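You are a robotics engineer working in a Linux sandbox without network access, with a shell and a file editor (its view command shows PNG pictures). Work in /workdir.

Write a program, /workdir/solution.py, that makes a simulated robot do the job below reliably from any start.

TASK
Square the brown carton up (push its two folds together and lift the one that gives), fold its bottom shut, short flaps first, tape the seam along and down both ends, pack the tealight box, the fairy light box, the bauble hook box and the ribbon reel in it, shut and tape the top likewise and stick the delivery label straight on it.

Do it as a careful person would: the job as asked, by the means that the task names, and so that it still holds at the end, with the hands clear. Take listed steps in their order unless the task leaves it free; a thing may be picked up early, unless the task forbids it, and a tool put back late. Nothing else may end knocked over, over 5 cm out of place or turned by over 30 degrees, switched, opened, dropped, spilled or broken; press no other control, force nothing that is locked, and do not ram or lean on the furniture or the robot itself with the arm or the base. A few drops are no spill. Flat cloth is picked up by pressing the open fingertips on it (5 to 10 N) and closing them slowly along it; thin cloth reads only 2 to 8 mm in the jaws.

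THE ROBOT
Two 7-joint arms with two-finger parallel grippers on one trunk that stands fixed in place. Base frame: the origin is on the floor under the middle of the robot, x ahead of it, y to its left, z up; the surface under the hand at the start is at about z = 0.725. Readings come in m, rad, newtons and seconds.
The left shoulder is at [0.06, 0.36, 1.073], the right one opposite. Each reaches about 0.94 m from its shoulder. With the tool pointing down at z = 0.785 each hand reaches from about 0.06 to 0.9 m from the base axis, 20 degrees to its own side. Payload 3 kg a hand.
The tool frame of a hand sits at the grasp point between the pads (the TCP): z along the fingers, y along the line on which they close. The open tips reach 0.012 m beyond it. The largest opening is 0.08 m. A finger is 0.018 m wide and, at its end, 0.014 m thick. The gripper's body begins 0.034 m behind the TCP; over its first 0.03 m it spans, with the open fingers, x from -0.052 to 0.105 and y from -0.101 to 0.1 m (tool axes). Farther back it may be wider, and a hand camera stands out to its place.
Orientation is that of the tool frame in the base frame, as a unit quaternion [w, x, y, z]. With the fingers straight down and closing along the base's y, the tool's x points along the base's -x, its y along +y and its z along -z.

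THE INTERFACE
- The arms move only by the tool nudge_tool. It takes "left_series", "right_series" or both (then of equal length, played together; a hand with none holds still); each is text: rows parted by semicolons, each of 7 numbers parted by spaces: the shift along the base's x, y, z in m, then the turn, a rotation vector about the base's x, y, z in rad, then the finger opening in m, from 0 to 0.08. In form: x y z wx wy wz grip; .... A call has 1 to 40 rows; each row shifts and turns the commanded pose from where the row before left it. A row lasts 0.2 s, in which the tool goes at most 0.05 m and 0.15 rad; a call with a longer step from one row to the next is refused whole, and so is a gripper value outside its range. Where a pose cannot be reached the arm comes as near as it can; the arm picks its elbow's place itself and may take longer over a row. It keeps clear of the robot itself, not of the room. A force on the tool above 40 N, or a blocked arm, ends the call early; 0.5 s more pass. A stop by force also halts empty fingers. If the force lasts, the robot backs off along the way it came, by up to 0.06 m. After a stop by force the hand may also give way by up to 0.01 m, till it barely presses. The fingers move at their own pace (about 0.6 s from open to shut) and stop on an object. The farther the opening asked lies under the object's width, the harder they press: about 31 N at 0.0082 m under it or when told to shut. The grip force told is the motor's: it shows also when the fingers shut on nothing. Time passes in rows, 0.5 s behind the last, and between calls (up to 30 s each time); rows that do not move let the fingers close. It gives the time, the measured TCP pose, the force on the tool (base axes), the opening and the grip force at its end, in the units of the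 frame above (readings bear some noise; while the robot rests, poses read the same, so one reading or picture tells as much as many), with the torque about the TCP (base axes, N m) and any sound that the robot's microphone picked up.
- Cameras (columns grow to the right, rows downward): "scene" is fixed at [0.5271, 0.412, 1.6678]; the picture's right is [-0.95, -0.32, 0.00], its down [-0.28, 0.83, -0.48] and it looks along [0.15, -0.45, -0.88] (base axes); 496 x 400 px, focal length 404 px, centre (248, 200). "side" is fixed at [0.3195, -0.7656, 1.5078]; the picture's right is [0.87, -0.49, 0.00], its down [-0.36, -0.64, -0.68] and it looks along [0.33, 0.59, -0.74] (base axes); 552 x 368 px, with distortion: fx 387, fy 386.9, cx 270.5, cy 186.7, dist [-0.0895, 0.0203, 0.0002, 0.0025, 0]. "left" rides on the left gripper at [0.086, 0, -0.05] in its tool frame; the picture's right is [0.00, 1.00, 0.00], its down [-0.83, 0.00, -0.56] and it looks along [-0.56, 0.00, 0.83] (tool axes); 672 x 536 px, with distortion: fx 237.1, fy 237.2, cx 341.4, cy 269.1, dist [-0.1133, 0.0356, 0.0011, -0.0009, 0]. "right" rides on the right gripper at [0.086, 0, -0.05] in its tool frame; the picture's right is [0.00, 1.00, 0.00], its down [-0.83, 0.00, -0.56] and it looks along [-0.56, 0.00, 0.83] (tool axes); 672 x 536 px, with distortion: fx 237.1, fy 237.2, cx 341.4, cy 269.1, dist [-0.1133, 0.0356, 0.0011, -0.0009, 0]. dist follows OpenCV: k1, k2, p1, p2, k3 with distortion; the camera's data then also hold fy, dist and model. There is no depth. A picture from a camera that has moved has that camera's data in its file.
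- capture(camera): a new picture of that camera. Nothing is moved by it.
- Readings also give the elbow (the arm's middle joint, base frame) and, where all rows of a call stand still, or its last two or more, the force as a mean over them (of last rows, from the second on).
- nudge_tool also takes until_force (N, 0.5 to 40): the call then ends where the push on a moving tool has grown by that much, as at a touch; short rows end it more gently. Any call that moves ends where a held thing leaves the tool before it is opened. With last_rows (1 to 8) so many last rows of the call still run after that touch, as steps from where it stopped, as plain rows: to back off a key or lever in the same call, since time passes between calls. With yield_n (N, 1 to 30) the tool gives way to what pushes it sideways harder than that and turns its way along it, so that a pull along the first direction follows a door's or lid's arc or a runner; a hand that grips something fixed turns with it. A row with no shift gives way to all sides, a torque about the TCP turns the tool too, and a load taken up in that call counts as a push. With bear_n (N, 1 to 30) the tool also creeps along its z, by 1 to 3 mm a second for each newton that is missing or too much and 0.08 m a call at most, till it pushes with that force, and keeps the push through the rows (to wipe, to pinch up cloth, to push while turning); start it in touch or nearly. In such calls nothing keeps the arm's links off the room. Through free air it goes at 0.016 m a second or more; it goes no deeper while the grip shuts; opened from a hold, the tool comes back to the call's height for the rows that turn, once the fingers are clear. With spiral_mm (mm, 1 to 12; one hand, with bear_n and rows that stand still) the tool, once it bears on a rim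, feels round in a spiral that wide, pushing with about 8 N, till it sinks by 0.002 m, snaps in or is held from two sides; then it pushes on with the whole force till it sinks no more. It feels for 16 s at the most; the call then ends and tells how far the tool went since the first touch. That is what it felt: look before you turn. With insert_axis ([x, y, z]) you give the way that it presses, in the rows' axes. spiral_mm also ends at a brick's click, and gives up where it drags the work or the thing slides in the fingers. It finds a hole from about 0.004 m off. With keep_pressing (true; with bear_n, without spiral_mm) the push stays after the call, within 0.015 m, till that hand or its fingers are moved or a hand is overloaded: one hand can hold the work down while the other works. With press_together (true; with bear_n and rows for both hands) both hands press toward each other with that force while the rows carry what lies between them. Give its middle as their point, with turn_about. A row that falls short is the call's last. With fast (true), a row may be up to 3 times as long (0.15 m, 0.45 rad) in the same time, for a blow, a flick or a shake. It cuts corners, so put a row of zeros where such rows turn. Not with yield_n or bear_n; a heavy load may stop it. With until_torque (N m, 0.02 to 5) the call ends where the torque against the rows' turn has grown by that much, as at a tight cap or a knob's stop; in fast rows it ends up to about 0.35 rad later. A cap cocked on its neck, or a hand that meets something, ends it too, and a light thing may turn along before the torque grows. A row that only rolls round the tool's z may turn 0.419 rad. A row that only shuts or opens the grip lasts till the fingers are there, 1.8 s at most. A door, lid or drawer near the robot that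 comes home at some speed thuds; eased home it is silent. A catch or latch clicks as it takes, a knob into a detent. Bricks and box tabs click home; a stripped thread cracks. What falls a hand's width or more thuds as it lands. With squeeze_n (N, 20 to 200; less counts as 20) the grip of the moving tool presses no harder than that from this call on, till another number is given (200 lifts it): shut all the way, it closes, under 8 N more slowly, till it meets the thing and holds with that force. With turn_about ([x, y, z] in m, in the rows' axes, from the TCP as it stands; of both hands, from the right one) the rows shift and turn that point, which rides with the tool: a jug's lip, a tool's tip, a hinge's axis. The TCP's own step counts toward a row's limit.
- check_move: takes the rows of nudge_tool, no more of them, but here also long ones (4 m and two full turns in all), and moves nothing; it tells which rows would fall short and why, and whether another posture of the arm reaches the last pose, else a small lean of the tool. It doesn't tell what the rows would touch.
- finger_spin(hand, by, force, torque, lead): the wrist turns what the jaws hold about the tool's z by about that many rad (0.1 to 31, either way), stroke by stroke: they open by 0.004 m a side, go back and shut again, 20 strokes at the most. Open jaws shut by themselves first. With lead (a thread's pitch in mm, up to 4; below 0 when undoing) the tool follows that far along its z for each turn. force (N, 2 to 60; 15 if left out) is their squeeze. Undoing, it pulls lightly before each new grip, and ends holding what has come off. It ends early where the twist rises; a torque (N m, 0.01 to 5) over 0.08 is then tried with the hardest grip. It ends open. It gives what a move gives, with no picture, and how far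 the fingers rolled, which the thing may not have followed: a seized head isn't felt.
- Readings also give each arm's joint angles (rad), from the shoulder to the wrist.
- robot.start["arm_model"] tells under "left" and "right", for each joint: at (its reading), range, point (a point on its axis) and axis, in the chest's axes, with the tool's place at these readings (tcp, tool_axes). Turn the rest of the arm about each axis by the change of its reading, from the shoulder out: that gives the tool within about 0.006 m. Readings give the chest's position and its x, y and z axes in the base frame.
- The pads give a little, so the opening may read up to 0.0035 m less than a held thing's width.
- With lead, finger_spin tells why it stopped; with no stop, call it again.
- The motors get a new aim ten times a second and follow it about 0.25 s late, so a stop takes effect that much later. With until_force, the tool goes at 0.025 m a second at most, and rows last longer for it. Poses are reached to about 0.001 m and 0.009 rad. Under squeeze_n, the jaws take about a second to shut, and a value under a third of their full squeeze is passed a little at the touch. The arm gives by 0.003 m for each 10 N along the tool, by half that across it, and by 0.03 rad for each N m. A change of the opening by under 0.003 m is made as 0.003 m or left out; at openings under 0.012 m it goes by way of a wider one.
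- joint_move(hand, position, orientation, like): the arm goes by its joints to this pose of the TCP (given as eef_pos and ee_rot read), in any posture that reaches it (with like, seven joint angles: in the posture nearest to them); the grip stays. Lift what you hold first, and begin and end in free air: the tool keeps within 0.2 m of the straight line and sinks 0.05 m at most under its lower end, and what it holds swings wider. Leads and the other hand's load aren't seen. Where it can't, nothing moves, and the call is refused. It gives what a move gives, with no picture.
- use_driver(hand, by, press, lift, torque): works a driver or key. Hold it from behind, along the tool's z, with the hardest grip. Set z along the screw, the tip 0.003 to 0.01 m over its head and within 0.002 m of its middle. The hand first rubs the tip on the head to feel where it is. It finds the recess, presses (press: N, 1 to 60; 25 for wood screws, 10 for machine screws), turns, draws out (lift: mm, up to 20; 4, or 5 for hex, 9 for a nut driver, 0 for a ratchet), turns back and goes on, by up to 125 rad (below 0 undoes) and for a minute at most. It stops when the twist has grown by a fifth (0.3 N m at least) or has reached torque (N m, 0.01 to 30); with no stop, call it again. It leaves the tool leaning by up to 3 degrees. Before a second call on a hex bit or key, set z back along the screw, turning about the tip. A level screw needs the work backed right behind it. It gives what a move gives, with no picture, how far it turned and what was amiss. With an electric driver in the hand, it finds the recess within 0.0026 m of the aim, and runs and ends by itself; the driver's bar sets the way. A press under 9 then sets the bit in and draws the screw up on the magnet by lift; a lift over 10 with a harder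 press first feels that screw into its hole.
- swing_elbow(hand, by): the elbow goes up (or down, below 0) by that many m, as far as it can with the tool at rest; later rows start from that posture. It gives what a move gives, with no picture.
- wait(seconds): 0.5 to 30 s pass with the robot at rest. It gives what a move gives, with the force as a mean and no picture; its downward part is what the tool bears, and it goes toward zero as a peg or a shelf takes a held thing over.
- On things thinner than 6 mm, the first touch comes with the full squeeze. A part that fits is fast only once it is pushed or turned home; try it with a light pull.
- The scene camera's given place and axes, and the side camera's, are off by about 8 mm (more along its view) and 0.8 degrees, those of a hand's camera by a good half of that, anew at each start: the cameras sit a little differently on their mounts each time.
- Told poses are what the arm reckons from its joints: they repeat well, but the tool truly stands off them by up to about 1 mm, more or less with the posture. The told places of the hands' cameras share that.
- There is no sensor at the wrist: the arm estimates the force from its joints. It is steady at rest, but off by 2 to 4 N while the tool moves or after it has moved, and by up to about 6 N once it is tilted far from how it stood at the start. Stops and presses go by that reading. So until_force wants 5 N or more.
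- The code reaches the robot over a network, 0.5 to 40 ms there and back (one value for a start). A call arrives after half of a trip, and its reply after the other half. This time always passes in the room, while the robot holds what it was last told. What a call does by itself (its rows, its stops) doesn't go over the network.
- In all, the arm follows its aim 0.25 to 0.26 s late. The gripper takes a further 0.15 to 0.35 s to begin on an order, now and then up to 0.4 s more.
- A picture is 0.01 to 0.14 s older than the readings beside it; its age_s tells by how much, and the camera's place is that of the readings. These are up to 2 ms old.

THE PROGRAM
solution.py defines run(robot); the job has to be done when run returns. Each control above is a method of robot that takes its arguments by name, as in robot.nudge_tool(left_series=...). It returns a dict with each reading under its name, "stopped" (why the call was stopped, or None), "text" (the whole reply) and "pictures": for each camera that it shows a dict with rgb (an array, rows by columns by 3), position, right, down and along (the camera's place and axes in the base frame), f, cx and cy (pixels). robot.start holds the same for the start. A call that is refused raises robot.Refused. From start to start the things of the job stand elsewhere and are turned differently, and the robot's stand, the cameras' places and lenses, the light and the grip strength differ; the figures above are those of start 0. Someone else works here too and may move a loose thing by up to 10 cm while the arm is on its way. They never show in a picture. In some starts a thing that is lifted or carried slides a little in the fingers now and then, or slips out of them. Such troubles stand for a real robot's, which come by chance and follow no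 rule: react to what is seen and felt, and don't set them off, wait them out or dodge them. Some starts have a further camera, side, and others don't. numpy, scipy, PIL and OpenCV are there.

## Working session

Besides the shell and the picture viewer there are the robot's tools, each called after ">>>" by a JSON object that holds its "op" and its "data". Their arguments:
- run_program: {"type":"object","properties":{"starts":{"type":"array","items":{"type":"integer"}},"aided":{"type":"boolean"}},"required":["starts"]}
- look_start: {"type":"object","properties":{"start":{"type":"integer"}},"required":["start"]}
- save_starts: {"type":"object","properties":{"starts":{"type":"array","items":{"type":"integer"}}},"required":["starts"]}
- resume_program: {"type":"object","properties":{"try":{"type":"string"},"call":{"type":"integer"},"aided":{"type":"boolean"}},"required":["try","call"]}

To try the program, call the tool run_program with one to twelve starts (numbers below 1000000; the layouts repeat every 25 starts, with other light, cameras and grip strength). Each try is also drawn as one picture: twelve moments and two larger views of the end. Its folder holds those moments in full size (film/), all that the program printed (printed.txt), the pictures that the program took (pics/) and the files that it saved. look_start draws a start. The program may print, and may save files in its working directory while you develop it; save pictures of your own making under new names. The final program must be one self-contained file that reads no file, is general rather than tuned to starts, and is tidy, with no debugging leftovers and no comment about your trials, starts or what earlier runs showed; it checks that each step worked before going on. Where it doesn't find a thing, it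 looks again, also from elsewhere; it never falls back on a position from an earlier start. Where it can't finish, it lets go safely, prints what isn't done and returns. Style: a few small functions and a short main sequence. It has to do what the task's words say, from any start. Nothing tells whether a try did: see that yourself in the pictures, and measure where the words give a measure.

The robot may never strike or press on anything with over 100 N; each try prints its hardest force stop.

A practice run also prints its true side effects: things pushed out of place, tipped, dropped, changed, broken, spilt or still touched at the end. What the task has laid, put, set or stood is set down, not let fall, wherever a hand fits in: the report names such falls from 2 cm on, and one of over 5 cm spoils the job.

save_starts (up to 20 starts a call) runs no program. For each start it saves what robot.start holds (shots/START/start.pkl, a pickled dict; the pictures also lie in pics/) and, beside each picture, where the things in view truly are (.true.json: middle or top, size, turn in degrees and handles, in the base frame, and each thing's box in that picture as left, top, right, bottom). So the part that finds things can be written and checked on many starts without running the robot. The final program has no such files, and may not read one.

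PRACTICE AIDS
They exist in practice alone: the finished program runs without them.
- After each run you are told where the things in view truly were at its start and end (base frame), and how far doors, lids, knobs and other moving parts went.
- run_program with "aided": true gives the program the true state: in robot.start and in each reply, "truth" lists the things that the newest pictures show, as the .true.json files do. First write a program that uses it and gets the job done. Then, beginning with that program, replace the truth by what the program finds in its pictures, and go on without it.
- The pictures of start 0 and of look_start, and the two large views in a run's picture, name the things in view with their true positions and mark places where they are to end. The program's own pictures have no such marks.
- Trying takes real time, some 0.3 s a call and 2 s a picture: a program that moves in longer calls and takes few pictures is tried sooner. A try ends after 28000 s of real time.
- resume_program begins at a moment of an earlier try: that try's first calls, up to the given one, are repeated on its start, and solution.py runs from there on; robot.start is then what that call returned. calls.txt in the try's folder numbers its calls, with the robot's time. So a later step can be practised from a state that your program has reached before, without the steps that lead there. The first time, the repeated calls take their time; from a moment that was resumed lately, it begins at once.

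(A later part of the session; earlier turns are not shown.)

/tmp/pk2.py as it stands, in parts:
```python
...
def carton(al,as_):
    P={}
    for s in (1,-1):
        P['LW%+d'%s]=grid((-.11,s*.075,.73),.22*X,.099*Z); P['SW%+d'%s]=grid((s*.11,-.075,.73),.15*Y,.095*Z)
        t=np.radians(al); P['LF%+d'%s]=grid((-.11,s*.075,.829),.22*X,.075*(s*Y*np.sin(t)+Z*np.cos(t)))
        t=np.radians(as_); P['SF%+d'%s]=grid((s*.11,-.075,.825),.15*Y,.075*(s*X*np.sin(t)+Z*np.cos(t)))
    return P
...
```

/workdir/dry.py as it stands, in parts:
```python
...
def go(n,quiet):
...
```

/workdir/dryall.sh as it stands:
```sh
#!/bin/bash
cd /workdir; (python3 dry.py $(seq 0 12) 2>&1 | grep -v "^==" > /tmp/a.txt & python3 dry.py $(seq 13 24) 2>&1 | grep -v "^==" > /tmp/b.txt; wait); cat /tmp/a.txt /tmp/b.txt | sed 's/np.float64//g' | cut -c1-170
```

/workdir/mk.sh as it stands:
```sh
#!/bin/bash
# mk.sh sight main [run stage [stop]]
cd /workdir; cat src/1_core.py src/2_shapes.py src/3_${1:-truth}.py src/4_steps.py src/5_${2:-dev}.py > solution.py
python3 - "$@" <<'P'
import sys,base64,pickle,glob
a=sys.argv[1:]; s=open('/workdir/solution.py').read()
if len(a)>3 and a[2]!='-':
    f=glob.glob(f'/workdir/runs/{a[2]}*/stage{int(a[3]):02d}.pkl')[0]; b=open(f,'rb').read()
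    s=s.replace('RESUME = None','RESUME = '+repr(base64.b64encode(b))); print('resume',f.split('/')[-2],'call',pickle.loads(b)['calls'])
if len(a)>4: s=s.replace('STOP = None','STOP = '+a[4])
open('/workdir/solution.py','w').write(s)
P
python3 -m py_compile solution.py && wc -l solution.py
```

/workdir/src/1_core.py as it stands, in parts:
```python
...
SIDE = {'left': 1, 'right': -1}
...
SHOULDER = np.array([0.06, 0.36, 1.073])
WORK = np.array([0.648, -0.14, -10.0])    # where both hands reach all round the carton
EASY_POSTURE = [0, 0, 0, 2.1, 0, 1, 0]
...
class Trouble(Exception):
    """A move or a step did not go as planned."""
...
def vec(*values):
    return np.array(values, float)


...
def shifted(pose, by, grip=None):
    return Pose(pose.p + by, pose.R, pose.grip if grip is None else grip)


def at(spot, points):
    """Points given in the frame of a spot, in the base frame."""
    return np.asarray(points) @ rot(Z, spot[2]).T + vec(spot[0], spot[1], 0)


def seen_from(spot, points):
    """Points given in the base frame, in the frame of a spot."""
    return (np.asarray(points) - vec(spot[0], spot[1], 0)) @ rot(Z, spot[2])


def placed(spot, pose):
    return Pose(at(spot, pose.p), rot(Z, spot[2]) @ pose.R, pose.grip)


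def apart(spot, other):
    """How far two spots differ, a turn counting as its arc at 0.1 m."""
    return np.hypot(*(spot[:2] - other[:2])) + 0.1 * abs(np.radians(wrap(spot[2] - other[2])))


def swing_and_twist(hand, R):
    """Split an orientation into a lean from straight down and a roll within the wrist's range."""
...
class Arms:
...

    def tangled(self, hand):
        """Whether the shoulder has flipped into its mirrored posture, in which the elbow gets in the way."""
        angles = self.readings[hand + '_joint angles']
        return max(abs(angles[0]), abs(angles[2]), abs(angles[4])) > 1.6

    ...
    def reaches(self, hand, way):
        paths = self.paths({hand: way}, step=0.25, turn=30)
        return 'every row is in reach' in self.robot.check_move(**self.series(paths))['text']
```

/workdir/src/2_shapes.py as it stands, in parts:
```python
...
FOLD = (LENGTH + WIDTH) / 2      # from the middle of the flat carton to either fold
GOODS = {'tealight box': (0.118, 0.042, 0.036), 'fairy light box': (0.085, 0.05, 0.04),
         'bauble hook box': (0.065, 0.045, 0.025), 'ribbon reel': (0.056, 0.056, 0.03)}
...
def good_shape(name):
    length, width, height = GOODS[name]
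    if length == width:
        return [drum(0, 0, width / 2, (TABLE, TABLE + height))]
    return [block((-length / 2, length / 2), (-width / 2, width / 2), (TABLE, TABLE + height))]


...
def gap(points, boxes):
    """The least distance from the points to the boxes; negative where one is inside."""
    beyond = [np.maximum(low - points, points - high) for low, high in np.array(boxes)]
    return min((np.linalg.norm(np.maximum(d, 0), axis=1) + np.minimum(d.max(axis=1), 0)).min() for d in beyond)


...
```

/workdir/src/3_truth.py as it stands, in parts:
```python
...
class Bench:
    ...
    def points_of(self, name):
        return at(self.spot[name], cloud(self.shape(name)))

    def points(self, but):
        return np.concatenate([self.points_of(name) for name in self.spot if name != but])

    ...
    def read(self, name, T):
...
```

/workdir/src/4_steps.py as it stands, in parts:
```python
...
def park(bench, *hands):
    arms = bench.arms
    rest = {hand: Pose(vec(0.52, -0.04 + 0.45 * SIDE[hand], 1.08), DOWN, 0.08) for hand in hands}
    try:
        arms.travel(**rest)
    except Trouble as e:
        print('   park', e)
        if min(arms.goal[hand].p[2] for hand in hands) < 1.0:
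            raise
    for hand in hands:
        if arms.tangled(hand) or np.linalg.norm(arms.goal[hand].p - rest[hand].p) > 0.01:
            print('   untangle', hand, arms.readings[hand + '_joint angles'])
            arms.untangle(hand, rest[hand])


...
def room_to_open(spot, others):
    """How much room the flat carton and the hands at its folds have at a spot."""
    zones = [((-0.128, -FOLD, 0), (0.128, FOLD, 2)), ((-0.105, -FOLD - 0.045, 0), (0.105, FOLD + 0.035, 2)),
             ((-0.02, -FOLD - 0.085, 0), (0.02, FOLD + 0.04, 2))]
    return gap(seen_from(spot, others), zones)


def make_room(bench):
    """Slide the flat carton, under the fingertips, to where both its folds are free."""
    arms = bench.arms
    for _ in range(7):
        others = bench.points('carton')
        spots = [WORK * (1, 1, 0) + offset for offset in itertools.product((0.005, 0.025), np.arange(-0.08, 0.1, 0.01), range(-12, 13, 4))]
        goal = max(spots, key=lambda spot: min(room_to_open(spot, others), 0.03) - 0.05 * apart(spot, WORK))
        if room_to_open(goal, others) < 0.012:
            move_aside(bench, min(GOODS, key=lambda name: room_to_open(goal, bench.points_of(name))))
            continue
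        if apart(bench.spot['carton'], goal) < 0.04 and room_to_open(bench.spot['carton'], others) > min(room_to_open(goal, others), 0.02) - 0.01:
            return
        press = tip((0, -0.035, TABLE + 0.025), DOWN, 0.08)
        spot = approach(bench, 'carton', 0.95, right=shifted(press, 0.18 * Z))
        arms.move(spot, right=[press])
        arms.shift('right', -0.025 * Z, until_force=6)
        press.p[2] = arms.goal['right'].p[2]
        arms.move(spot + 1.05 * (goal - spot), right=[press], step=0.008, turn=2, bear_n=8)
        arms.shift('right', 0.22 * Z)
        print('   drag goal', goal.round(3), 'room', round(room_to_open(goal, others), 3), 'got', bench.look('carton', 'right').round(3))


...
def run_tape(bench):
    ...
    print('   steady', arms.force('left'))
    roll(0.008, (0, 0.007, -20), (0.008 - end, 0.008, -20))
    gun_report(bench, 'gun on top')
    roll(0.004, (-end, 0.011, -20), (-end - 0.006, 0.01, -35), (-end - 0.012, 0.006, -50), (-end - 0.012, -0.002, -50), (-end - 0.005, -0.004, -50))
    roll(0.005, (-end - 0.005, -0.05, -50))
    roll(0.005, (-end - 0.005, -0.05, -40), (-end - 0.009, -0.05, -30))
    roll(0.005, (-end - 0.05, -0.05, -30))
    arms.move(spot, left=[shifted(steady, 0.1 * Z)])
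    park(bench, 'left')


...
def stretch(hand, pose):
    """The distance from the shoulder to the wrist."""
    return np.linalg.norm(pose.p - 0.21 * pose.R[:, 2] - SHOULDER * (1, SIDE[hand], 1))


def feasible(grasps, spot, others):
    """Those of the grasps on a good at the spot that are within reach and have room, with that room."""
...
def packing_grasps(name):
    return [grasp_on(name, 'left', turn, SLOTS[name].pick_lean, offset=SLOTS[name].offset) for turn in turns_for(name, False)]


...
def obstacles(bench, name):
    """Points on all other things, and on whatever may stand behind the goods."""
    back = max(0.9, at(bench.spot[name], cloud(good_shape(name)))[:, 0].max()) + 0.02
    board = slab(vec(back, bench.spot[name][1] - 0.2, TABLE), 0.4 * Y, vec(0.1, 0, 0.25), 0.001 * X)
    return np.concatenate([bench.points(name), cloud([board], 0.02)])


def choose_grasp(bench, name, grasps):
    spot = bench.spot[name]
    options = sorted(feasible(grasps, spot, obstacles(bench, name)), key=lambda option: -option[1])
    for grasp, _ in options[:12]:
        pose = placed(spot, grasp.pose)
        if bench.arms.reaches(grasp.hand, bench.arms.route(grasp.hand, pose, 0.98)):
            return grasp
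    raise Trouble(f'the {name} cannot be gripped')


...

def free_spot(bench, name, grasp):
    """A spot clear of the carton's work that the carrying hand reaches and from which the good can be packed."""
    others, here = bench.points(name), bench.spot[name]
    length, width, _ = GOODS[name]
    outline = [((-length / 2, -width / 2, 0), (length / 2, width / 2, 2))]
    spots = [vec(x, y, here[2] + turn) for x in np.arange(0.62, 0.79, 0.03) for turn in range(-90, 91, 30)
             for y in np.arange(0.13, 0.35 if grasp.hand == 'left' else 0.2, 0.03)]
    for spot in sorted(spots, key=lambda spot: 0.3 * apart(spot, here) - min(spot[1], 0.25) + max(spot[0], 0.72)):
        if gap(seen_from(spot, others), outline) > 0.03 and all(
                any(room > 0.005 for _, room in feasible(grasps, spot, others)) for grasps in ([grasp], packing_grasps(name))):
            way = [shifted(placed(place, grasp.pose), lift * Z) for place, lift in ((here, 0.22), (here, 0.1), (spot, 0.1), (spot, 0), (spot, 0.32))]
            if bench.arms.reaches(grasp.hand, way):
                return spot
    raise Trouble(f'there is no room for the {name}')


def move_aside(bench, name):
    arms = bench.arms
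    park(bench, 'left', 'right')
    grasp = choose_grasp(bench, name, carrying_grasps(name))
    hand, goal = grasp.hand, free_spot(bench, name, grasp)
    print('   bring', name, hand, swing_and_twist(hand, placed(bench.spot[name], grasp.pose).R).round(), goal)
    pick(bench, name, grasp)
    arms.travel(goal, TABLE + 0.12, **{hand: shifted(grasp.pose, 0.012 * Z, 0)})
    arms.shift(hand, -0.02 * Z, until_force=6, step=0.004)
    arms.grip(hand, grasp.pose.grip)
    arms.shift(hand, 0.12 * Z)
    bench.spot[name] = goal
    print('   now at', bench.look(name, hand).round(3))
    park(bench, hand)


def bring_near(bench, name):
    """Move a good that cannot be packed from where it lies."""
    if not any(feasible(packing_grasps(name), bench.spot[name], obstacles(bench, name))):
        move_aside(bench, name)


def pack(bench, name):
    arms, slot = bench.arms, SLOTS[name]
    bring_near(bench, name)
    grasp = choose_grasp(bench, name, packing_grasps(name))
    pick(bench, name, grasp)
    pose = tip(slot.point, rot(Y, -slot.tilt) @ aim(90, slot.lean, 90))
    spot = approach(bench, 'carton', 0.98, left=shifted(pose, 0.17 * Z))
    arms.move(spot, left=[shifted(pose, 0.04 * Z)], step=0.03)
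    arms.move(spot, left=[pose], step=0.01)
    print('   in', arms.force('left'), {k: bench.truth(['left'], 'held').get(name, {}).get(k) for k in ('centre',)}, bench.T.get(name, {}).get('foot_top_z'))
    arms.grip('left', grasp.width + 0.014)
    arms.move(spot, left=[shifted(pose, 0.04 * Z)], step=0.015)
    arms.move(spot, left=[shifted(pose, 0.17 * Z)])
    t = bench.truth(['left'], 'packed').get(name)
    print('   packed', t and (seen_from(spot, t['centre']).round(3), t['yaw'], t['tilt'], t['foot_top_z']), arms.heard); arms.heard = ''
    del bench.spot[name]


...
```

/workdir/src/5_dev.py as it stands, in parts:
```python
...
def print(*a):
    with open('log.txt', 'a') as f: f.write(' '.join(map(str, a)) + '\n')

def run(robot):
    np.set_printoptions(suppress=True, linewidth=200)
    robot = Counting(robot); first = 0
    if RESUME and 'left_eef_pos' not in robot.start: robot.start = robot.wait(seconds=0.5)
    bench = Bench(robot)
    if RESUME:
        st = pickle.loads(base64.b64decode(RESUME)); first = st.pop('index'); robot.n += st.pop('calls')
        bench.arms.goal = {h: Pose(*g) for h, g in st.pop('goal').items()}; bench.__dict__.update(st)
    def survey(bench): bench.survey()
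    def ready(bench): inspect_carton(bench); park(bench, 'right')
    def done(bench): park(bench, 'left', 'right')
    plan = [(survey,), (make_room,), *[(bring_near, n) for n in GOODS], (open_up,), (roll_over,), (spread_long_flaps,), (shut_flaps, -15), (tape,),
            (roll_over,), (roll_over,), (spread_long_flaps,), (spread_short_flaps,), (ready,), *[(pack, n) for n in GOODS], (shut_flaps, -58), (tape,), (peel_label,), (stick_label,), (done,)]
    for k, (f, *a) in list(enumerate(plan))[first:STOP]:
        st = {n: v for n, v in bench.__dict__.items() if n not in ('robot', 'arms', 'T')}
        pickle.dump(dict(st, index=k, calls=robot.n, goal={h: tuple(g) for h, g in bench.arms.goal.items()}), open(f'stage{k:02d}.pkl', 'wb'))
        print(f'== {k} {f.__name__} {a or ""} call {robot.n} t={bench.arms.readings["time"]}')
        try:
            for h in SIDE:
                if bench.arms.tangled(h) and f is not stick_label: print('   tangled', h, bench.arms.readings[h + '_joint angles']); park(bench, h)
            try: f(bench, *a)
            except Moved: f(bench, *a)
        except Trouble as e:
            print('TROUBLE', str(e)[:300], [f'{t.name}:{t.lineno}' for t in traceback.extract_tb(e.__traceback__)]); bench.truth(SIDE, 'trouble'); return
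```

```bash
cd /workdir && python3 - <<'P'
import re
def rep(a,b):
    global s
    assert s.count(a)==1,(s.count(a),a); s=s.replace(a,b)
f='src/1_core.py'; s=open(f).read()
rep("[0.648, -0.14, -10.0]","[0.646, -0.14, -7.0]")
open(f,'w').write(s)
f='src/4_steps.py'; s=open(f).read()
rep("itertools.product((0.005, 0.025), np.arange(-0.08, 0.1, 0.01)","itertools.product((-0.005, 0.015), np.arange(-0.08, 0.1, 0.01)")
rep(s[s.index("def free_spot("):s.index("def move_aside(")],'''def free_spot(bench, name, grasp, limit):
    """A spot left of the limit that the carrying hand reaches and from which the good can be packed."""
    others, here = bench.points(name), bench.spot[name]
    outline = np.concatenate(good_shape(name)[0])
    box = [(outline.min(axis=0), outline.max(axis=0) + Z)]
    spots = [vec(x, y, here[2] + turn) for x in np.arange(0.6, 0.81, 0.02) for turn in range(-100, 101, 20)
             for y in np.arange(0.08, 0.35 if grasp.hand == 'left' else 0.19, 0.02)]
    spots = [spot for spot in spots if (at(spot, outline).min(axis=0) > (0.57, limit, 0)).all()]
    for spot in sorted(spots, key=lambda spot: 0.3 * apart(spot, here) - min(spot[1], 0.25) + max(spot[0], 0.72)):
        if gap(seen_from(spot, others), box) > 0.02 and all(
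                any(room > 0.005 for _, room in feasible(grasps, spot, others)) for grasps in ([grasp], packing_grasps(name))):
            way = [shifted(placed(place, grasp.pose), lift * Z) for place, lift in ((here, 0.22), (here, 0.1), (spot, 0.1), (spot, 0), (spot, 0.32))]
            if bench.arms.reaches(grasp.hand, way):
                return spot
    raise Trouble(f'there is no room for the {name}')


''')
rep("def move_aside(bench, name):","def move_aside(bench, name, limit):")
rep("free_spot(bench, name, grasp)\n","free_spot(bench, name, grasp, limit)\n")
rep("room_to_open(goal, bench.points_of(name))))\n","room_to_open(goal, bench.points_of(name))), 0.16)\n")
rep(s[s.index("def bring_near("):s.index("def pack(")],'''def packable(bench, name):
    return any(feasible(packing_grasps(name), bench.spot[name], obstacles(bench, name)))


def clear_behind(bench):
    """Fetch the goods that would be out of reach behind the squared carton."""
    for name in GOODS:
        if bench.spot[name][1] < 0.12 and not packable(bench, name):
            move_aside(bench, name, bench.spot['carton'][1] + FOLD + 0.05)


''')
rep("    bring_near(bench, name)\n","""    if not packable(bench, name):
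        move_aside(bench, name, 0.05)
""")
rep("""    park(bench, 'left')
    dab""","""    park(bench, 'left', 'right')
    dab""")
open(f,'w').write(s)
f='src/5_dev.py'; s=open(f).read()
rep("*[(bring_near, n) for n in GOODS]","(clear_behind,)")
open(f,'w').write(s)
P
./mk.sh truth dev; time ./dryall.sh | grep  "short 0\|TROU\|done\|hit\|bring " | grep -v "take_gun\|put_gun_back" | head -120 | cut -c1-140
```

```text
1012 solution.py
   bring bauble hook box left [   9.  -44.    0. -169.] [  0.78   0.3  -59.  ]
!! hit ((0.006), 'right', 'label') roll_over:559/f:983
start 0 done 242 calls 691 s
   bring tealight box left [-21.  -5.   0. -76.] [  0.78   0.24 -91.  ]
start 1 done 242 calls 686 s
   bring bauble hook box left [ -7. -21.   0. -19.] [   0.72    0.26 -109.  ]
start 2 done 243 calls 690 s
   bring fairy light box left [  0.  -0.   0. -94.] [  0.64   0.22 -94.  ]
!! hit ((-0.005), 'right', 'tape gun') open_up:517/follow_folds:489/f:983
!! hit ((-0.003), 'right', 'tape gun') open_up:520/f:983
!! hit ((0.005), 'right', 'tape gun') roll_over:559/f:983
   bring bauble hook box left [ -2. -12.   0. -10.] [   0.62    0.26 -100.  ]
start 3 done 253 calls 712 s
   bring tealight box left [  0.  -0.   0. -69.] [ 0.6   0.26 91.  ]
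   bring bauble hook box left [   6.  -36.    0. -150.] [   0.72    0.26 -139.  ]
   bring ribbon reel left [ -13.  -33.    0. -201.] [  0.72   0.26 -41.  ]
start 4 done 263 calls 737 s
   bring bauble hook box left [  -1.  -35.    0. -181.] [  0.7    0.34 -91.  ]
   bring tealight box left [  -2.  -25.    0. -185.] [ 0.8   0.26 -5.  ]
start 5 done 254 calls 722 s
   bring tealight box left [ -6. -10.   0. -30.] [  0.72   0.3  -30.  ]
   bring bauble hook box right [ -1. -35.   0. 179.] [ 0.6   0.18 89.  ]
start 6 done 254 calls 722 s
   bring ribbon reel left [ -17.  -31.    0. -209.] [  0.72   0.26 -49.  ]
start 7 done 246 calls 713 s
   bring bauble hook box left [ -6. -21.   0. -17.] [ 0.72  0.26 73.  ]
start 8 done 244 calls 693 s
   bring ribbon reel right [ 12. -33.   0. 200.] [ 0.6   0.16 80.  ]
start 9 done 243 calls 700 s
   bring tealight box left [  0.  -0.   0. -46.] [  0.64   0.26 -46.  ]
   bring bauble hook box right [ -5. -45.   0. 174.] [  0.62   0.16 174.  ]
   bring ribbon reel left [ -11.  -23.    0. -205.] [  0.72   0.26 135.  ]
start 10 done 264 calls 750 s
   bring ribbon reel left [ -18.  -30.    0. -211.] [ 0.6   0.24 29.  ]
!! stick_label:962/park:403/f:983 right short 0.168 at [ 0.52 -0.49  1.09] [ 1.18  0.23 -1.71  2.27 -2.45 -0.55  2.05]
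start 11 done 242 calls 691 s
   bring bauble hook box right [ 13. -21.   0. 212.] [   0.72    0.18 -133.  ]
   bring fairy light box left [ 15. -16.   0.  44.] [   0.68    0.28 -121.  ]
start 12 done 252 calls 719 s
   bring fairy light box left [ -6. -27.   0. -13.] [  0.72   0.28 -13.  ]
start 13 done 246 calls 702 s
   bring bauble hook box left [  -5.  -35.    0. -188.] [0.7  0.26 7.  ]
   bring fairy light box left [  -5.  -24.    0. -192.] [  0.7    0.34 168.  ]
start 14 done 256 calls 732 s
   bring ribbon reel left [  -0.  -35.    0. -180.] [ 0.72  0.26 80.  ]
start 15 done 242 calls 690 s
   bring tealight box left [  0.  -0.   0. -28.] [  0.7    0.34 -28.  ]
start 16 done 244 calls 694 s
   bring fairy light box left [ -2. -12.   0. -11.] [  0.72   0.34 -11.  ]
TROUBLE the bauble hook box cannot be gripped ['run:1009', 'pack:896', 'move_aside:869', 'choose_grasp:828']
start 17 done 145 calls 423 s
start 18 done 234 calls 679 s
   bring fairy light box left [-16. -23.   0. -35.] [  0.72   0.34 130.  ]
start 19 done 245 calls 699 s
   bring bauble hook box left [ 0. -0.  0. 55.] [ 0.62  0.26 55.  ]
   bring tealight box left [-12.   0.   0. -92.] [  0.7    0.32 -92.  ]
start 20 done 255 calls 724 s
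   bring bauble hook box left [  -7.  -24.    0. -197.] [   0.72    0.28 -107.  ]
   bring fairy light box left [  0.  -0.   0. -53.] [  0.62   0.28 -53.  ]
start 21 done 253 calls 726 s
   bring bauble hook box left [ -17.  -31.    0. -209.] [  0.72   0.26 151.  ]
!! stick_label:962/park:403/f:983 right short 0.168 at [ 0.52 -0.49  1.09] [ 1.18  0.23 -1.71  2.27 -2.45 -0.55  2.05]
start 22 done 245 calls 703 s
   bring fairy light box left [-13. -25.   0. -28.] [  0.7    0.26 -43.  ]
   bring bauble hook box left [ -2. -12.   0.  -9.] [  0.7    0.26 -99.  ]
start 23 done 252 calls 708 s
   bring fairy light box left [-21. -19.   0. -48.] [  0.6    0.26 -83.  ]
start 24 done 243 calls 691 s
real	1m41.891s
user	3m11.240s
sys	0m1.533s
```

```bash
cd /workdir && sed -i 's/in options\[:12\]:/in options[:40]:/' src/4_steps.py && ./mk.sh truth dev && cat > /tmp/t.py <<'P'
import sys; sys.argv=['x']; sys.path.insert(0,'/workdir')
exec(open('/workdir/dry.py').read().split("if __name__")[0])
cg=m.choose_grasp
def c2(b,name,gs):
    o=list(m.feasible(gs,b.spot[name],m.obstacles(b,name)))
    print(name,len(o),[(g.hand,m.swing_and_twist(g.hand,m.placed(b.spot[name],g.pose).R).round(),round(r,3),round(m.stretch(g.hand,m.placed(b.spot[name],g.pose)),3)) for g,r in o[:8]])
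    return cg(b,name,gs)
m.choose_grasp=c2
go(17,True)
P
python3 /tmp/t.py 2>&1 | grep -v "^!!" | sed 's/np.float64//g' | cut -c1-700
```

```text
1012 solution.py
   drag goal [ 0.641 -0.14  -8.   ] room 0.043 got [ 0.642 -0.14  -7.556]
tealight box 2 [('left', array([   1.,   -8.,    0., -172.]), 0.012, (0.642)), ('left', array([-1.,  8.,  0.,  8.]), 0.012, (0.644))]
fairy light box 64 [('left', array([ -2., -12.,   0., -11.]), 0.012, (0.77)), ('left', array([ -4., -22.,   0., -11.]), 0.012, (0.736)), ('left', array([ -5., -27.,   0., -11.]), 0.012, (0.717)), ('left', array([  -3.,  -15.,    0., -191.]), 0.012, (0.759)), ('left', array([  -5.,  -25.,    0., -191.]), 0.012, (0.726)), ('left', array([  -7.,  -34.,    0., -191.]), 0.012, (0.697)), ('left', array([  -9.,  -44.,    0., -191.]), 0.012, (0.675)), ('left', array([ -10.,  -54.,    0., -191.]), (0.006), (0.66))]
   bring fairy light box left [ -2. -12.   0. -11.] [  0.72   0.34 -11.  ]
fairy light box 2 [('left', array([  1.,   3.,  -0., -11.]), 0.012, (0.654)), ('left', array([  -1.,   -3.,    0., -191.]), 0.012, (0.681))]
bauble hook box 8 [('left', array([  23.,  -50.,    0., -155.]), (0.002), (0.772)), ('left', array([   8.,  -44.,    0., -170.]), 0.012, (0.758)), ('left', array([  10.,  -54.,    0., -170.]), (0.002), (0.745)), ('left', array([   5.,  -36.,    0., -151.]), 0.012, (0.774)), ('left', array([  11.,  -45.,    0., -150.]), (0.009), (0.761)), ('left', array([  -4.,  -37.,    0., -166.]), 0.012, (0.765)), ('left', array([  -1.,  -46.,    0., -165.]), (0.009), (0.746)), ('left', array([  17.,  -43.,    0., -175.]), (0.009), (0.774))]
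TROUBLE the bauble hook box cannot be gripped ['run:1009', 'pack:896', 'move_aside:869', 'c2:7', 'choose_grasp:828']
start 17 done 145 calls 423 s
```

```bash
cd /workdir && cat kin.py | head -70; cat >> /tmp/t.py <<'P'
P
sed -i 's/^go(17,True)/fl=follow\ndef follow(h,way,q,v):\n    r=fl(h,way,q.copy(),False)\n    if r[1]>.001: print("fail",q.round(2),r[0].round(2),round(r[1],4),way[-1][0].round(3))\n    return r\ngo(17,True)/' /tmp/t.py; python3 /tmp/t.py 2>&1 | grep fail | head
```

```text
import numpy as np, pickle
from scipy.spatial.transform import Rotation as Rot
from scipy.optimize import least_squares
S=pickle.load(open('/workdir/shots/0/start.pkl','rb'))
CH=np.array(S['chest position'])
def _rod(a,t):
    K=np.array([[0,-a[2],a[1]],[a[2],0,-a[0]],[-a[1],a[0],0]])
    return np.eye(3)+np.sin(t)*K+(1-np.cos(t))*K@K
class Arm:
    def __init__(s,h):
        m=S['arm_model'][h]; s.h=h
        s.at=np.array(m['at']); s.rng=np.array(m['range']); s.pt=np.array(m['point'])+CH; s.ax=np.array(m['axis']); s.ax/=np.linalg.norm(s.ax,axis=1)[:,None]
        s.tcp=np.array(m['tcp'])+CH; s.R0=Rot.from_matrix(np.array(m['tool_axes']).T).as_matrix()
    def fk(s,q,full=False):
        R=np.eye(3); t=np.zeros(3); P=[];A=[]
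        for i in range(7):
            p=R@s.pt[i]+t; a=R@s.ax[i]; P.append(p);A.append(a)
            M=_rod(a,q[i]-s.at[i]); R=M@R; t=M@(t-p)+p
        if full: return R@s.tcp+t,R@s.R0,np.array(P),np.array(A)
        return R@s.tcp+t,R@s.R0
    def ik(s,p,R,q0,it=60,margin=0.03,qn=None):
        q=np.array(q0,float); lo=s.rng[:,0]+margin; hi=s.rng[:,1]-margin
        for k in range(it):
            p1,R1,P,A=s.fk(q,True)
            e=np.r_[p-p1,0.3*Rot.from_matrix(R@R1.T).as_rotvec()]
            if np.linalg.norm(e)<2e-4: break
            J=np.vstack([np.cross(A,p1-P).T,0.3*A.T])
            w=np.ones(7)
            for _ in range(3):
                Jw=J*w
                dq=w*(Jw.T@np.linalg.solve(Jw@Jw.T+1e-4*np.eye(6),e))
                bad=((q<=lo+1e-6)&(dq<0))|((q>=hi-1e-6)&(dq>0))
                if not bad.any(): break
                w[bad]=0
            m=np.abs(dq).max()
            if m>0.3: dq*=0.3/m
            q=np.clip(q+dq,lo,hi)
        return q,np.linalg.norm(e)
    def margin(s,q): return np.minimum(q-s.rng[:,0],s.rng[:,1]-q)
ARM={h:Arm(h) for h in ('left','right')}
def rot(axis, deg):
    axis = np.asarray(axis, float)
    return Rot.from_rotvec(axis / np.linalg.norm(axis) * np.radians(deg)).as_matrix()
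X, Y, Z = np.eye(3)
DOWN = np.diag([-1.0, 1.0, -1.0])
def follow(h,way,q=None,verbose=True):
    a=ARM[h]; q=a.at.copy() if q is None else q
    p,R=a.fk(q); worst=0
    for p1,R1 in way:
        p1=np.array(p1,float); rv=Rot.from_matrix(R1@R.T).as_rotvec(); n=int(max(np.linalg.norm(p1-p)/0.03,np.linalg.norm(rv)/0.1))+1
        w=0
        for k in range(1,n+1):
            q,e=a.ik(p+(p1-p)*k/n,Rot.from_rotvec(rv*k/n).as_matrix()@R,q); w=max(w,e)
        p,R=p1,R1; worst=max(worst,w)
        if verbose:
            P=a.fk(q,True)[2]
            print(h[0],p1.round(3),f'err {w:.4f} end {e:.4f}',q.round(2),'elb',P[3].round(2),'wr',P[5].round(2))
    return q,worst
fail [ 1.14 -0.66 -1.06  2.26 -0.59  1.29  0.36] [ 2.83 -1.7  -1.87  0.92 -2.27  0.81 -1.93] 0.0085 [0.914 0.176 0.771]
fail [ 1.14 -0.66 -1.06  2.26 -0.59  1.29  0.36] [ 2.83 -1.7  -1.82  0.91 -2.08  0.87 -1.76] 0.0146 [0.915 0.176 0.772]
fail [ 1.14 -0.66 -1.06  2.26 -0.59  1.29  0.36] [ 2.83 -1.7  -1.88  0.86 -1.87  0.7  -2.11] 0.008 [0.915 0.178 0.772]
fail [ 1.14 -0.66 -1.06  2.26 -0.59  1.29  0.36] [ 2.83 -1.7  -1.86  0.94 -2.32  0.85 -1.55] 0.0102 [0.914 0.175 0.771]
fail [ 1.14 -0.66 -1.06  2.26 -0.59  1.29  0.36] [ 2.83 -1.7  -1.93  0.87 -2.13  0.6  -1.86] 0.0028 [0.913 0.177 0.771]
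fail [ 1.14 -0.66 -1.06  2.26 -0.59  1.29  0.36] [ 2.83 -1.7  -1.83  0.98 -2.38  1.   -2.  ] 0.0189 [0.914 0.174 0.771]
fail [ 1.14 -0.66 -1.06  2.26 -0.59  1.29  0.36] [ 2.83 -1.7  -1.86  1.03 -2.57  1.05 -1.53] 0.0202 [0.913 0.173 0.769]
fail [ 1.14 -0.66 -1.06  2.26 -0.59  1.29  0.36] [ 2.83 -1.7  -1.92  0.94 -2.51  0.75 -1.7 ] 0.0038 [0.912 0.175 0.769]
```

```bash
cd /workdir && python3 - <<'P'
import re
def rep(a,b):
    global s
    assert s.count(a)==1,(s.count(a),a); s=s.replace(a,b)
f='src/1_core.py'; s=open(f).read()
rep("def tangled(self, hand):","def tangled(self, hand, limit=1.6):")
rep("abs(angles[4])) > 1.6","abs(angles[4])) > limit")
open(f,'w').write(s)
f='src/4_steps.py'; s=open(f).read()
rep("vec(0.52, -0.04 + 0.45 * SIDE[hand], 1.08)","vec(0.64, -0.04 + 0.46 * SIDE[hand], 1.06)")
rep("if arms.tangled(hand) or np","if arms.tangled(hand, 0.8) or np")
open(f,'w').write(s)
P
./mk.sh truth dev; time ./dryall.sh | grep  "short 0\|TROU\|hit" | grep -v "take_gun\|put_gun_back" | head -60 | cut -c1-140
```

```text
1012 solution.py
!! hit ((0.006), 'right', 'label') roll_over:559/f:983
!! hit ((-0.005), 'right', 'tape gun') open_up:517/follow_folds:489/f:983
!! hit ((-0.003), 'right', 'tape gun') open_up:520/f:983
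!! hit ((0.005), 'right', 'tape gun') roll_over:559/f:983
real	1m44.568s
user	3m15.999s
sys	0m1.829s
```

>>> {"op": "run_program", "data": {"starts": [2,4,6,8,10,12,13,17,19,21,22,23], "aided": true}}

```text
start 2: the program ran to its end; ended at 727 s after 445 calls; force stops 1, the hardest at 40 N; side effects: order label is still touched; order carton front top is still touched; picture: runs/050_start2/film.png
truly, at the start (base frame, m): brown carton middle [0.69, -0.105, 0.727], turned -98.0 degrees; tealight box middle [0.64, 0.237, 0.743], turned -108.0 degrees; brown carton inside top [0.646, -0.099, 0.803], turned -98.0 degrees; fairy light box middle [0.7, 0.086, 0.745], turned -83.0 degrees; bauble hook box middle [0.887, 0.189, 0.737], turned -109.0 degrees; ribbon reel middle [0.778, 0.098, 0.74], turned -10.0 degrees; delivery label middle [0.763, -0.645, 0.8], turned -84.0 degrees; brown carton back bottom flap middle [0.581, -0.241, 0.736], turned to 0.0 degrees (shut 90.0, open 0.0); brown carton right bottom flap middle [0.58, -0.276, 0.729], turned to -0.0 degrees (shut 90.0, open 0.0); brown carton back wall middle [0.669, -0.253, 0.736], turned to 178.0 degrees (shut 90.0, open 0.0); brown carton right wall middle [0.664, -0.288, 0.729], turned to 2.0 degrees (shut 90.0, open 0.0); brown carton front bottom flap middle [0.602, -0.092, 0.727], turned to 0.0 degrees (shut 90.0, open 0.0); brown carton left bottom flap middle [0.61, -0.058, 0.733], turned to 0.0 degrees (shut 90.0, open 0.0); brown carton right top flap middle [0.748, -0.3, 0.729], turned to -0.0 degrees (shut 90.0, open 0.0); brown carton back top flap middle [0.757, -0.265, 0.736], turned to 0.0 degrees (shut 90.0, open 0.0); brown carton left wall middle [0.695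, -0.07, 0.733], turned to 2.0 degrees (shut 90.0, open 0.0)
truly, at the end (base frame, m): brown carton middle [0.594, -0.036, 0.777], turned -13.0 degrees; brown carton inside top [0.576, -0.11, 0.733], turned -13.0 degrees; bauble hook box middle [0.588, -0.08, 0.781], turned 79.0 degrees; ribbon reel middle [0.571, -0.147, 0.784], turned -23.0 degrees; delivery label middle [0.565, -0.073, 0.851], turned -102.0 degrees; brown carton front top flap middle [0.586, -0.069, 0.844], turned to 65.0 degrees (shut 90.0, open 0.0); brown carton right top flap middle [0.651, -0.129, 0.825], turned to 88.6 degrees (shut 90.0, open 0.0); brown carton back top flap middle [0.571, -0.158, 0.853], turned to 49.7 degrees (shut 90.0, open 0.0); brown carton left top flap middle [0.508, -0.093, 0.825], turned to 89.0 degrees (shut 90.0, open 0.0); brown carton right wall middle [0.688, -0.137, 0.777], turned to 87.7 degrees (shut 90.0, open 0.0); brown carton back wall middle [0.564, -0.186, 0.778], turned to 92.3 degrees (shut 90.0, open 0.0); brown carton front bottom flap middle [0.585, -0.073, 0.727], turned to 90.0 degrees (shut 90.0, open 0.0); brown carton right bottom flap middle [0.651, -0.129, 0.73], turned to 89.7 degrees (shut 90.0, open 0.0); brown carton back bottom flap middle [0.573, -0.149, 0.727], turned to 90.0 degrees (shut 90.0, open 0.0); brown carton left wall middle [0.47, -0.085, 0.777], turned to 87.7 degrees (shut 90.0, open 0.0); brown carton left bottom flap middle [0.508, -0.093, 0.73], turned to 89.7 degrees (shut 90.0, open 0.0)
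truly, parts that move: brown carton back bottom flap turns from 90 (shut) to 0 (open) degrees: 0 at the start, -99.3 to 90.3 on the way, 90 at the end; brown carton right bottom flap turns from 90 (shut) to 0 (open) degrees: -0 at the start, -0 to 105 on the way, 89.7 at the end; brown carton back wall turns from 90 (shut) to 0 (open) degrees: 178 at the start, 45 to 178 on the way, 92.3 at the end; brown carton right wall turns from 90 (shut) to 0 (open) degrees: 2 at the start, 2 to 135 on the way, 87.7 at the end; brown carton front bottom flap turns from 90 (shut) to 0 (open) degrees: 0 at the start, -99.6 to 90.3 on the way, 90 at the end; brown carton left bottom flap turns from 90 (shut) to 0 (open) degrees: 0 at the start, 0 to 103.6 on the way, 89.7 at the end; brown carton right top flap turns from 90 (shut) to 0 (open) degrees: -0 at the start, -83 to 104.4 on the way, 88.6 at the end; brown carton back top flap turns from 90 (shut) to 0 (open) degrees: 0 at the start, -98.4 to 90.3 on the way, 49.7 at the end

start 4: the program ran to its end; ended at 447 s after 269 calls; force stops 0; side effects: none; picture: runs/050_start4/film.png
truly, at the start (base frame, m): brown carton middle [0.653, -0.114, 0.727], turned -96.0 degrees; tealight box middle [0.686, 0.087, 0.743], turned 111.0 degrees; brown carton inside top [0.608, -0.11, 0.803], turned -96.0 degrees; fairy light box middle [0.709, 0.247, 0.745], turned 48.0 degrees; bauble hook box middle [0.9, 0.131, 0.737], turned -139.0 degrees; ribbon reel middle [0.927, 0.247, 0.74], turned -41.0 degrees; delivery label middle [0.877, -0.644, 0.8], turned -104.0 degrees; brown carton back bottom flap middle [0.55, -0.255, 0.736], turned to 0.0 degrees (shut 90.0, open 0.0); brown carton back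 wall middle [0.638, -0.264, 0.736], turned to 178.0 degrees (shut 90.0, open 0.0); brown carton front bottom flap middle [0.564, -0.106, 0.727], turned to 0.0 degrees (shut 90.0, open 0.0); brown carton left bottom flap middle [0.572, -0.071, 0.733], turned to 0.0 degrees (shut 90.0, open 0.0); brown carton back top flap middle [0.727, -0.272, 0.736], turned to 0.0 degrees (shut 90.0, open 0.0); brown carton left wall middle [0.656, -0.079, 0.733], turned to 2.0 degrees (shut 90.0, open 0.0); brown carton front top flap middle [0.741, -0.123, 0.727], turned to 0.0 degrees (shut 90.0, open 0.0); brown carton left top flap middle [0.741, -0.088, 0.733], turned to 0.0 degrees (shut 90.0, open 0.0); red tape gun middle [0.725, -0.478, 0.754], turned -4.0 degrees
truly, at the end (base frame, m): brown carton middle [0.657, -0.063, 0.777], turned -9.0 degrees; tealight box middle [0.676, -0.145, 0.75], turned 78.0 degrees; brown carton inside top [0.645, -0.139, 0.733], turned -9.0 degrees; fairy light box middle [0.71, 0.244, 0.745], turned 48.0 degrees; bauble hook box middle [0.9, 0.131, 0.737], turned -139.0 degrees; ribbon reel middle [0.927, 0.247, 0.74], turned -41.0 degrees; delivery label middle [0.877, -0.644, 0.8], turned -104.0 degrees; brown carton front top flap middle [0.662, -0.032, 0.849], turned to -56.9 degrees (shut 90.0, open 0.0); red tape gun middle [0.729, -0.476, 0.754], turned -4.0 degrees; brown carton back top flap middle [0.629, -0.247, 0.849], turned to -55.8 degrees (shut 90.0, open 0.0); brown carton front bottom flap middle [0.651, -0.101, 0.727], turned to 90.1 degrees (shut 90.0, open 0.0); brown carton left bottom flap middle [0.573, -0.127, 0.731], turned to 89.8 degrees (shut 90.0, open 0.0); brown carton left wall middle [0.535, -0.122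, 0.777], turned to 89.5 degrees (shut 90.0, open 0.0); brown carton right bottom flap middle [0.718, -0.151, 0.731], turned to 89.8 degrees (shut 90.0, open 0.0); brown carton right wall middle [0.756, -0.157, 0.777], turned to 89.5 degrees (shut 90.0, open 0.0); brown carton left top flap middle [0.506, -0.117, 0.849], turned to -49.7 degrees (shut 90.0, open 0.0)
truly, parts that move: brown carton back bottom flap turns from 90 (shut) to 0 (open) degrees: 0 at the start, -99.8 to 90.3 on the way, 90 at the end; brown carton back wall turns from 90 (shut) to 0 (open) degrees: 178 at the start, 45 to 178 on the way, 90.5 at the end; brown carton front bottom flap turns from 90 (shut) to 0 (open) degrees: 0 at the start, -100.1 to 90.3 on the way, 90.1 at the end; brown carton left bottom flap turns from 90 (shut) to 0 (open) degrees: 0 at the start, 0 to 103.1 on the way, 89.8 at the end; brown carton back top flap turns from 90 (shut) to 0 (open) degrees: 0 at the start, -99.6 to 4.3 on the way, -55.8 at the end; brown carton left wall turns from 90 (shut) to 0 (open) degrees: 2 at the start, 2 to 135 on the way, 89.5 at the end; brown carton front top flap turns from 90 (shut) to 0 (open) degrees: 0 at the start, -101.3 to 5.4 on the way, -56.9 at the end; brown carton left top flap turns from 90 (shut) to 0 (open) degrees: 0 at the start, -87.1 to 0.2 on the way, -49.7 at the end

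start 6: the program ran to its end; ended at 833 s after 488 calls; force stops 0; side effects: none; picture: runs/050_start6/film.png
truly, at the start (base frame, m): brown carton middle [0.658, -0.133, 0.727], turned -73.0 degrees; tealight box middle [0.807, 0.057, 0.743], turned -30.0 degrees; brown carton inside top [0.615, -0.146, 0.803], turned -73.0 degrees; fairy light box middle [0.632, 0.069, 0.745], turned 159.0 degrees; bauble hook box middle [0.884, -0.114, 0.737], turned 89.0 degrees; ribbon reel middle [0.679, 0.211, 0.74], turned -162.0 degrees; delivery label middle [0.836, -0.655, 0.8], turned -124.0 degrees; brown carton back bottom flap middle [0.616, -0.302, 0.736], turned to 0.0 degrees (shut 90.0, open 0.0); brown carton front bottom flap middle [0.573, -0.159, 0.727], turned to 0.0 degrees (shut 90.0, open 0.0); brown carton back wall middle [0.701, -0.277, 0.736], turned to 178.0 degrees (shut 90.0, open 0.0); brown carton left bottom flap middle [0.566, -0.124, 0.733], turned to 0.0 degrees (shut 90.0, open 0.0); brown carton left wall middle [0.648, -0.099, 0.733], turned to 2.0 degrees (shut 90.0, open 0.0); brown carton back top flap middle [0.786, -0.251, 0.736], turned to 0.0 degrees (shut 90.0, open 0.0); red tape gun middle [0.74, -0.477, 0.754], turned 3.0 degrees; brown carton front top flap middle [0.743, -0.108, 0.727], turned to 0.0 degrees (shut 90.0, open 0.0); brown carton left top flap middle [0.729, -0.075, 0.733], turned to 0.0 degrees (shut 90.0, open 0.0)
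truly, at the end (base frame, m): brown carton middle [0.663, -0.074, 0.777], turned -10.0 degrees; tealight box middle [0.682, -0.16, 0.75], turned 76.0 degrees; brown carton inside top [0.65, -0.15, 0.733], turned -10.0 degrees; bauble hook box middle [0.661, -0.118, 0.781], turned 82.0 degrees; ribbon reel middle [0.648, -0.188, 0.784], turned 81.0 degrees; delivery label middle [0.638, -0.117, 0.83], turned -100.0 degrees; red tape gun middle [0.74, -0.481, 0.754], turned 2.0 degrees; brown carton back top flap middle [0.647, -0.189, 0.828], turned to 90.1 degrees (shut 90.0, open 0.0); brown carton back wall middle [0.641, -0.227, 0.777], turned to 91.6 degrees (shut 90.0, open 0.0); wooden gift tray middle [0.706, 0.64, 0.74], turned -90.0 degrees; label feeder middle [0.858, -0.669, 0.762], turned -124.0 degrees; brown carton right top flap middle [0.724, -0.164, 0.824], turned to 89.9 degrees (shut 90.0, open 0.0); brown carton left top flap middle [0.579, -0.137, 0.824], turned to 89.9 degrees (shut 90.0, open 0.0)
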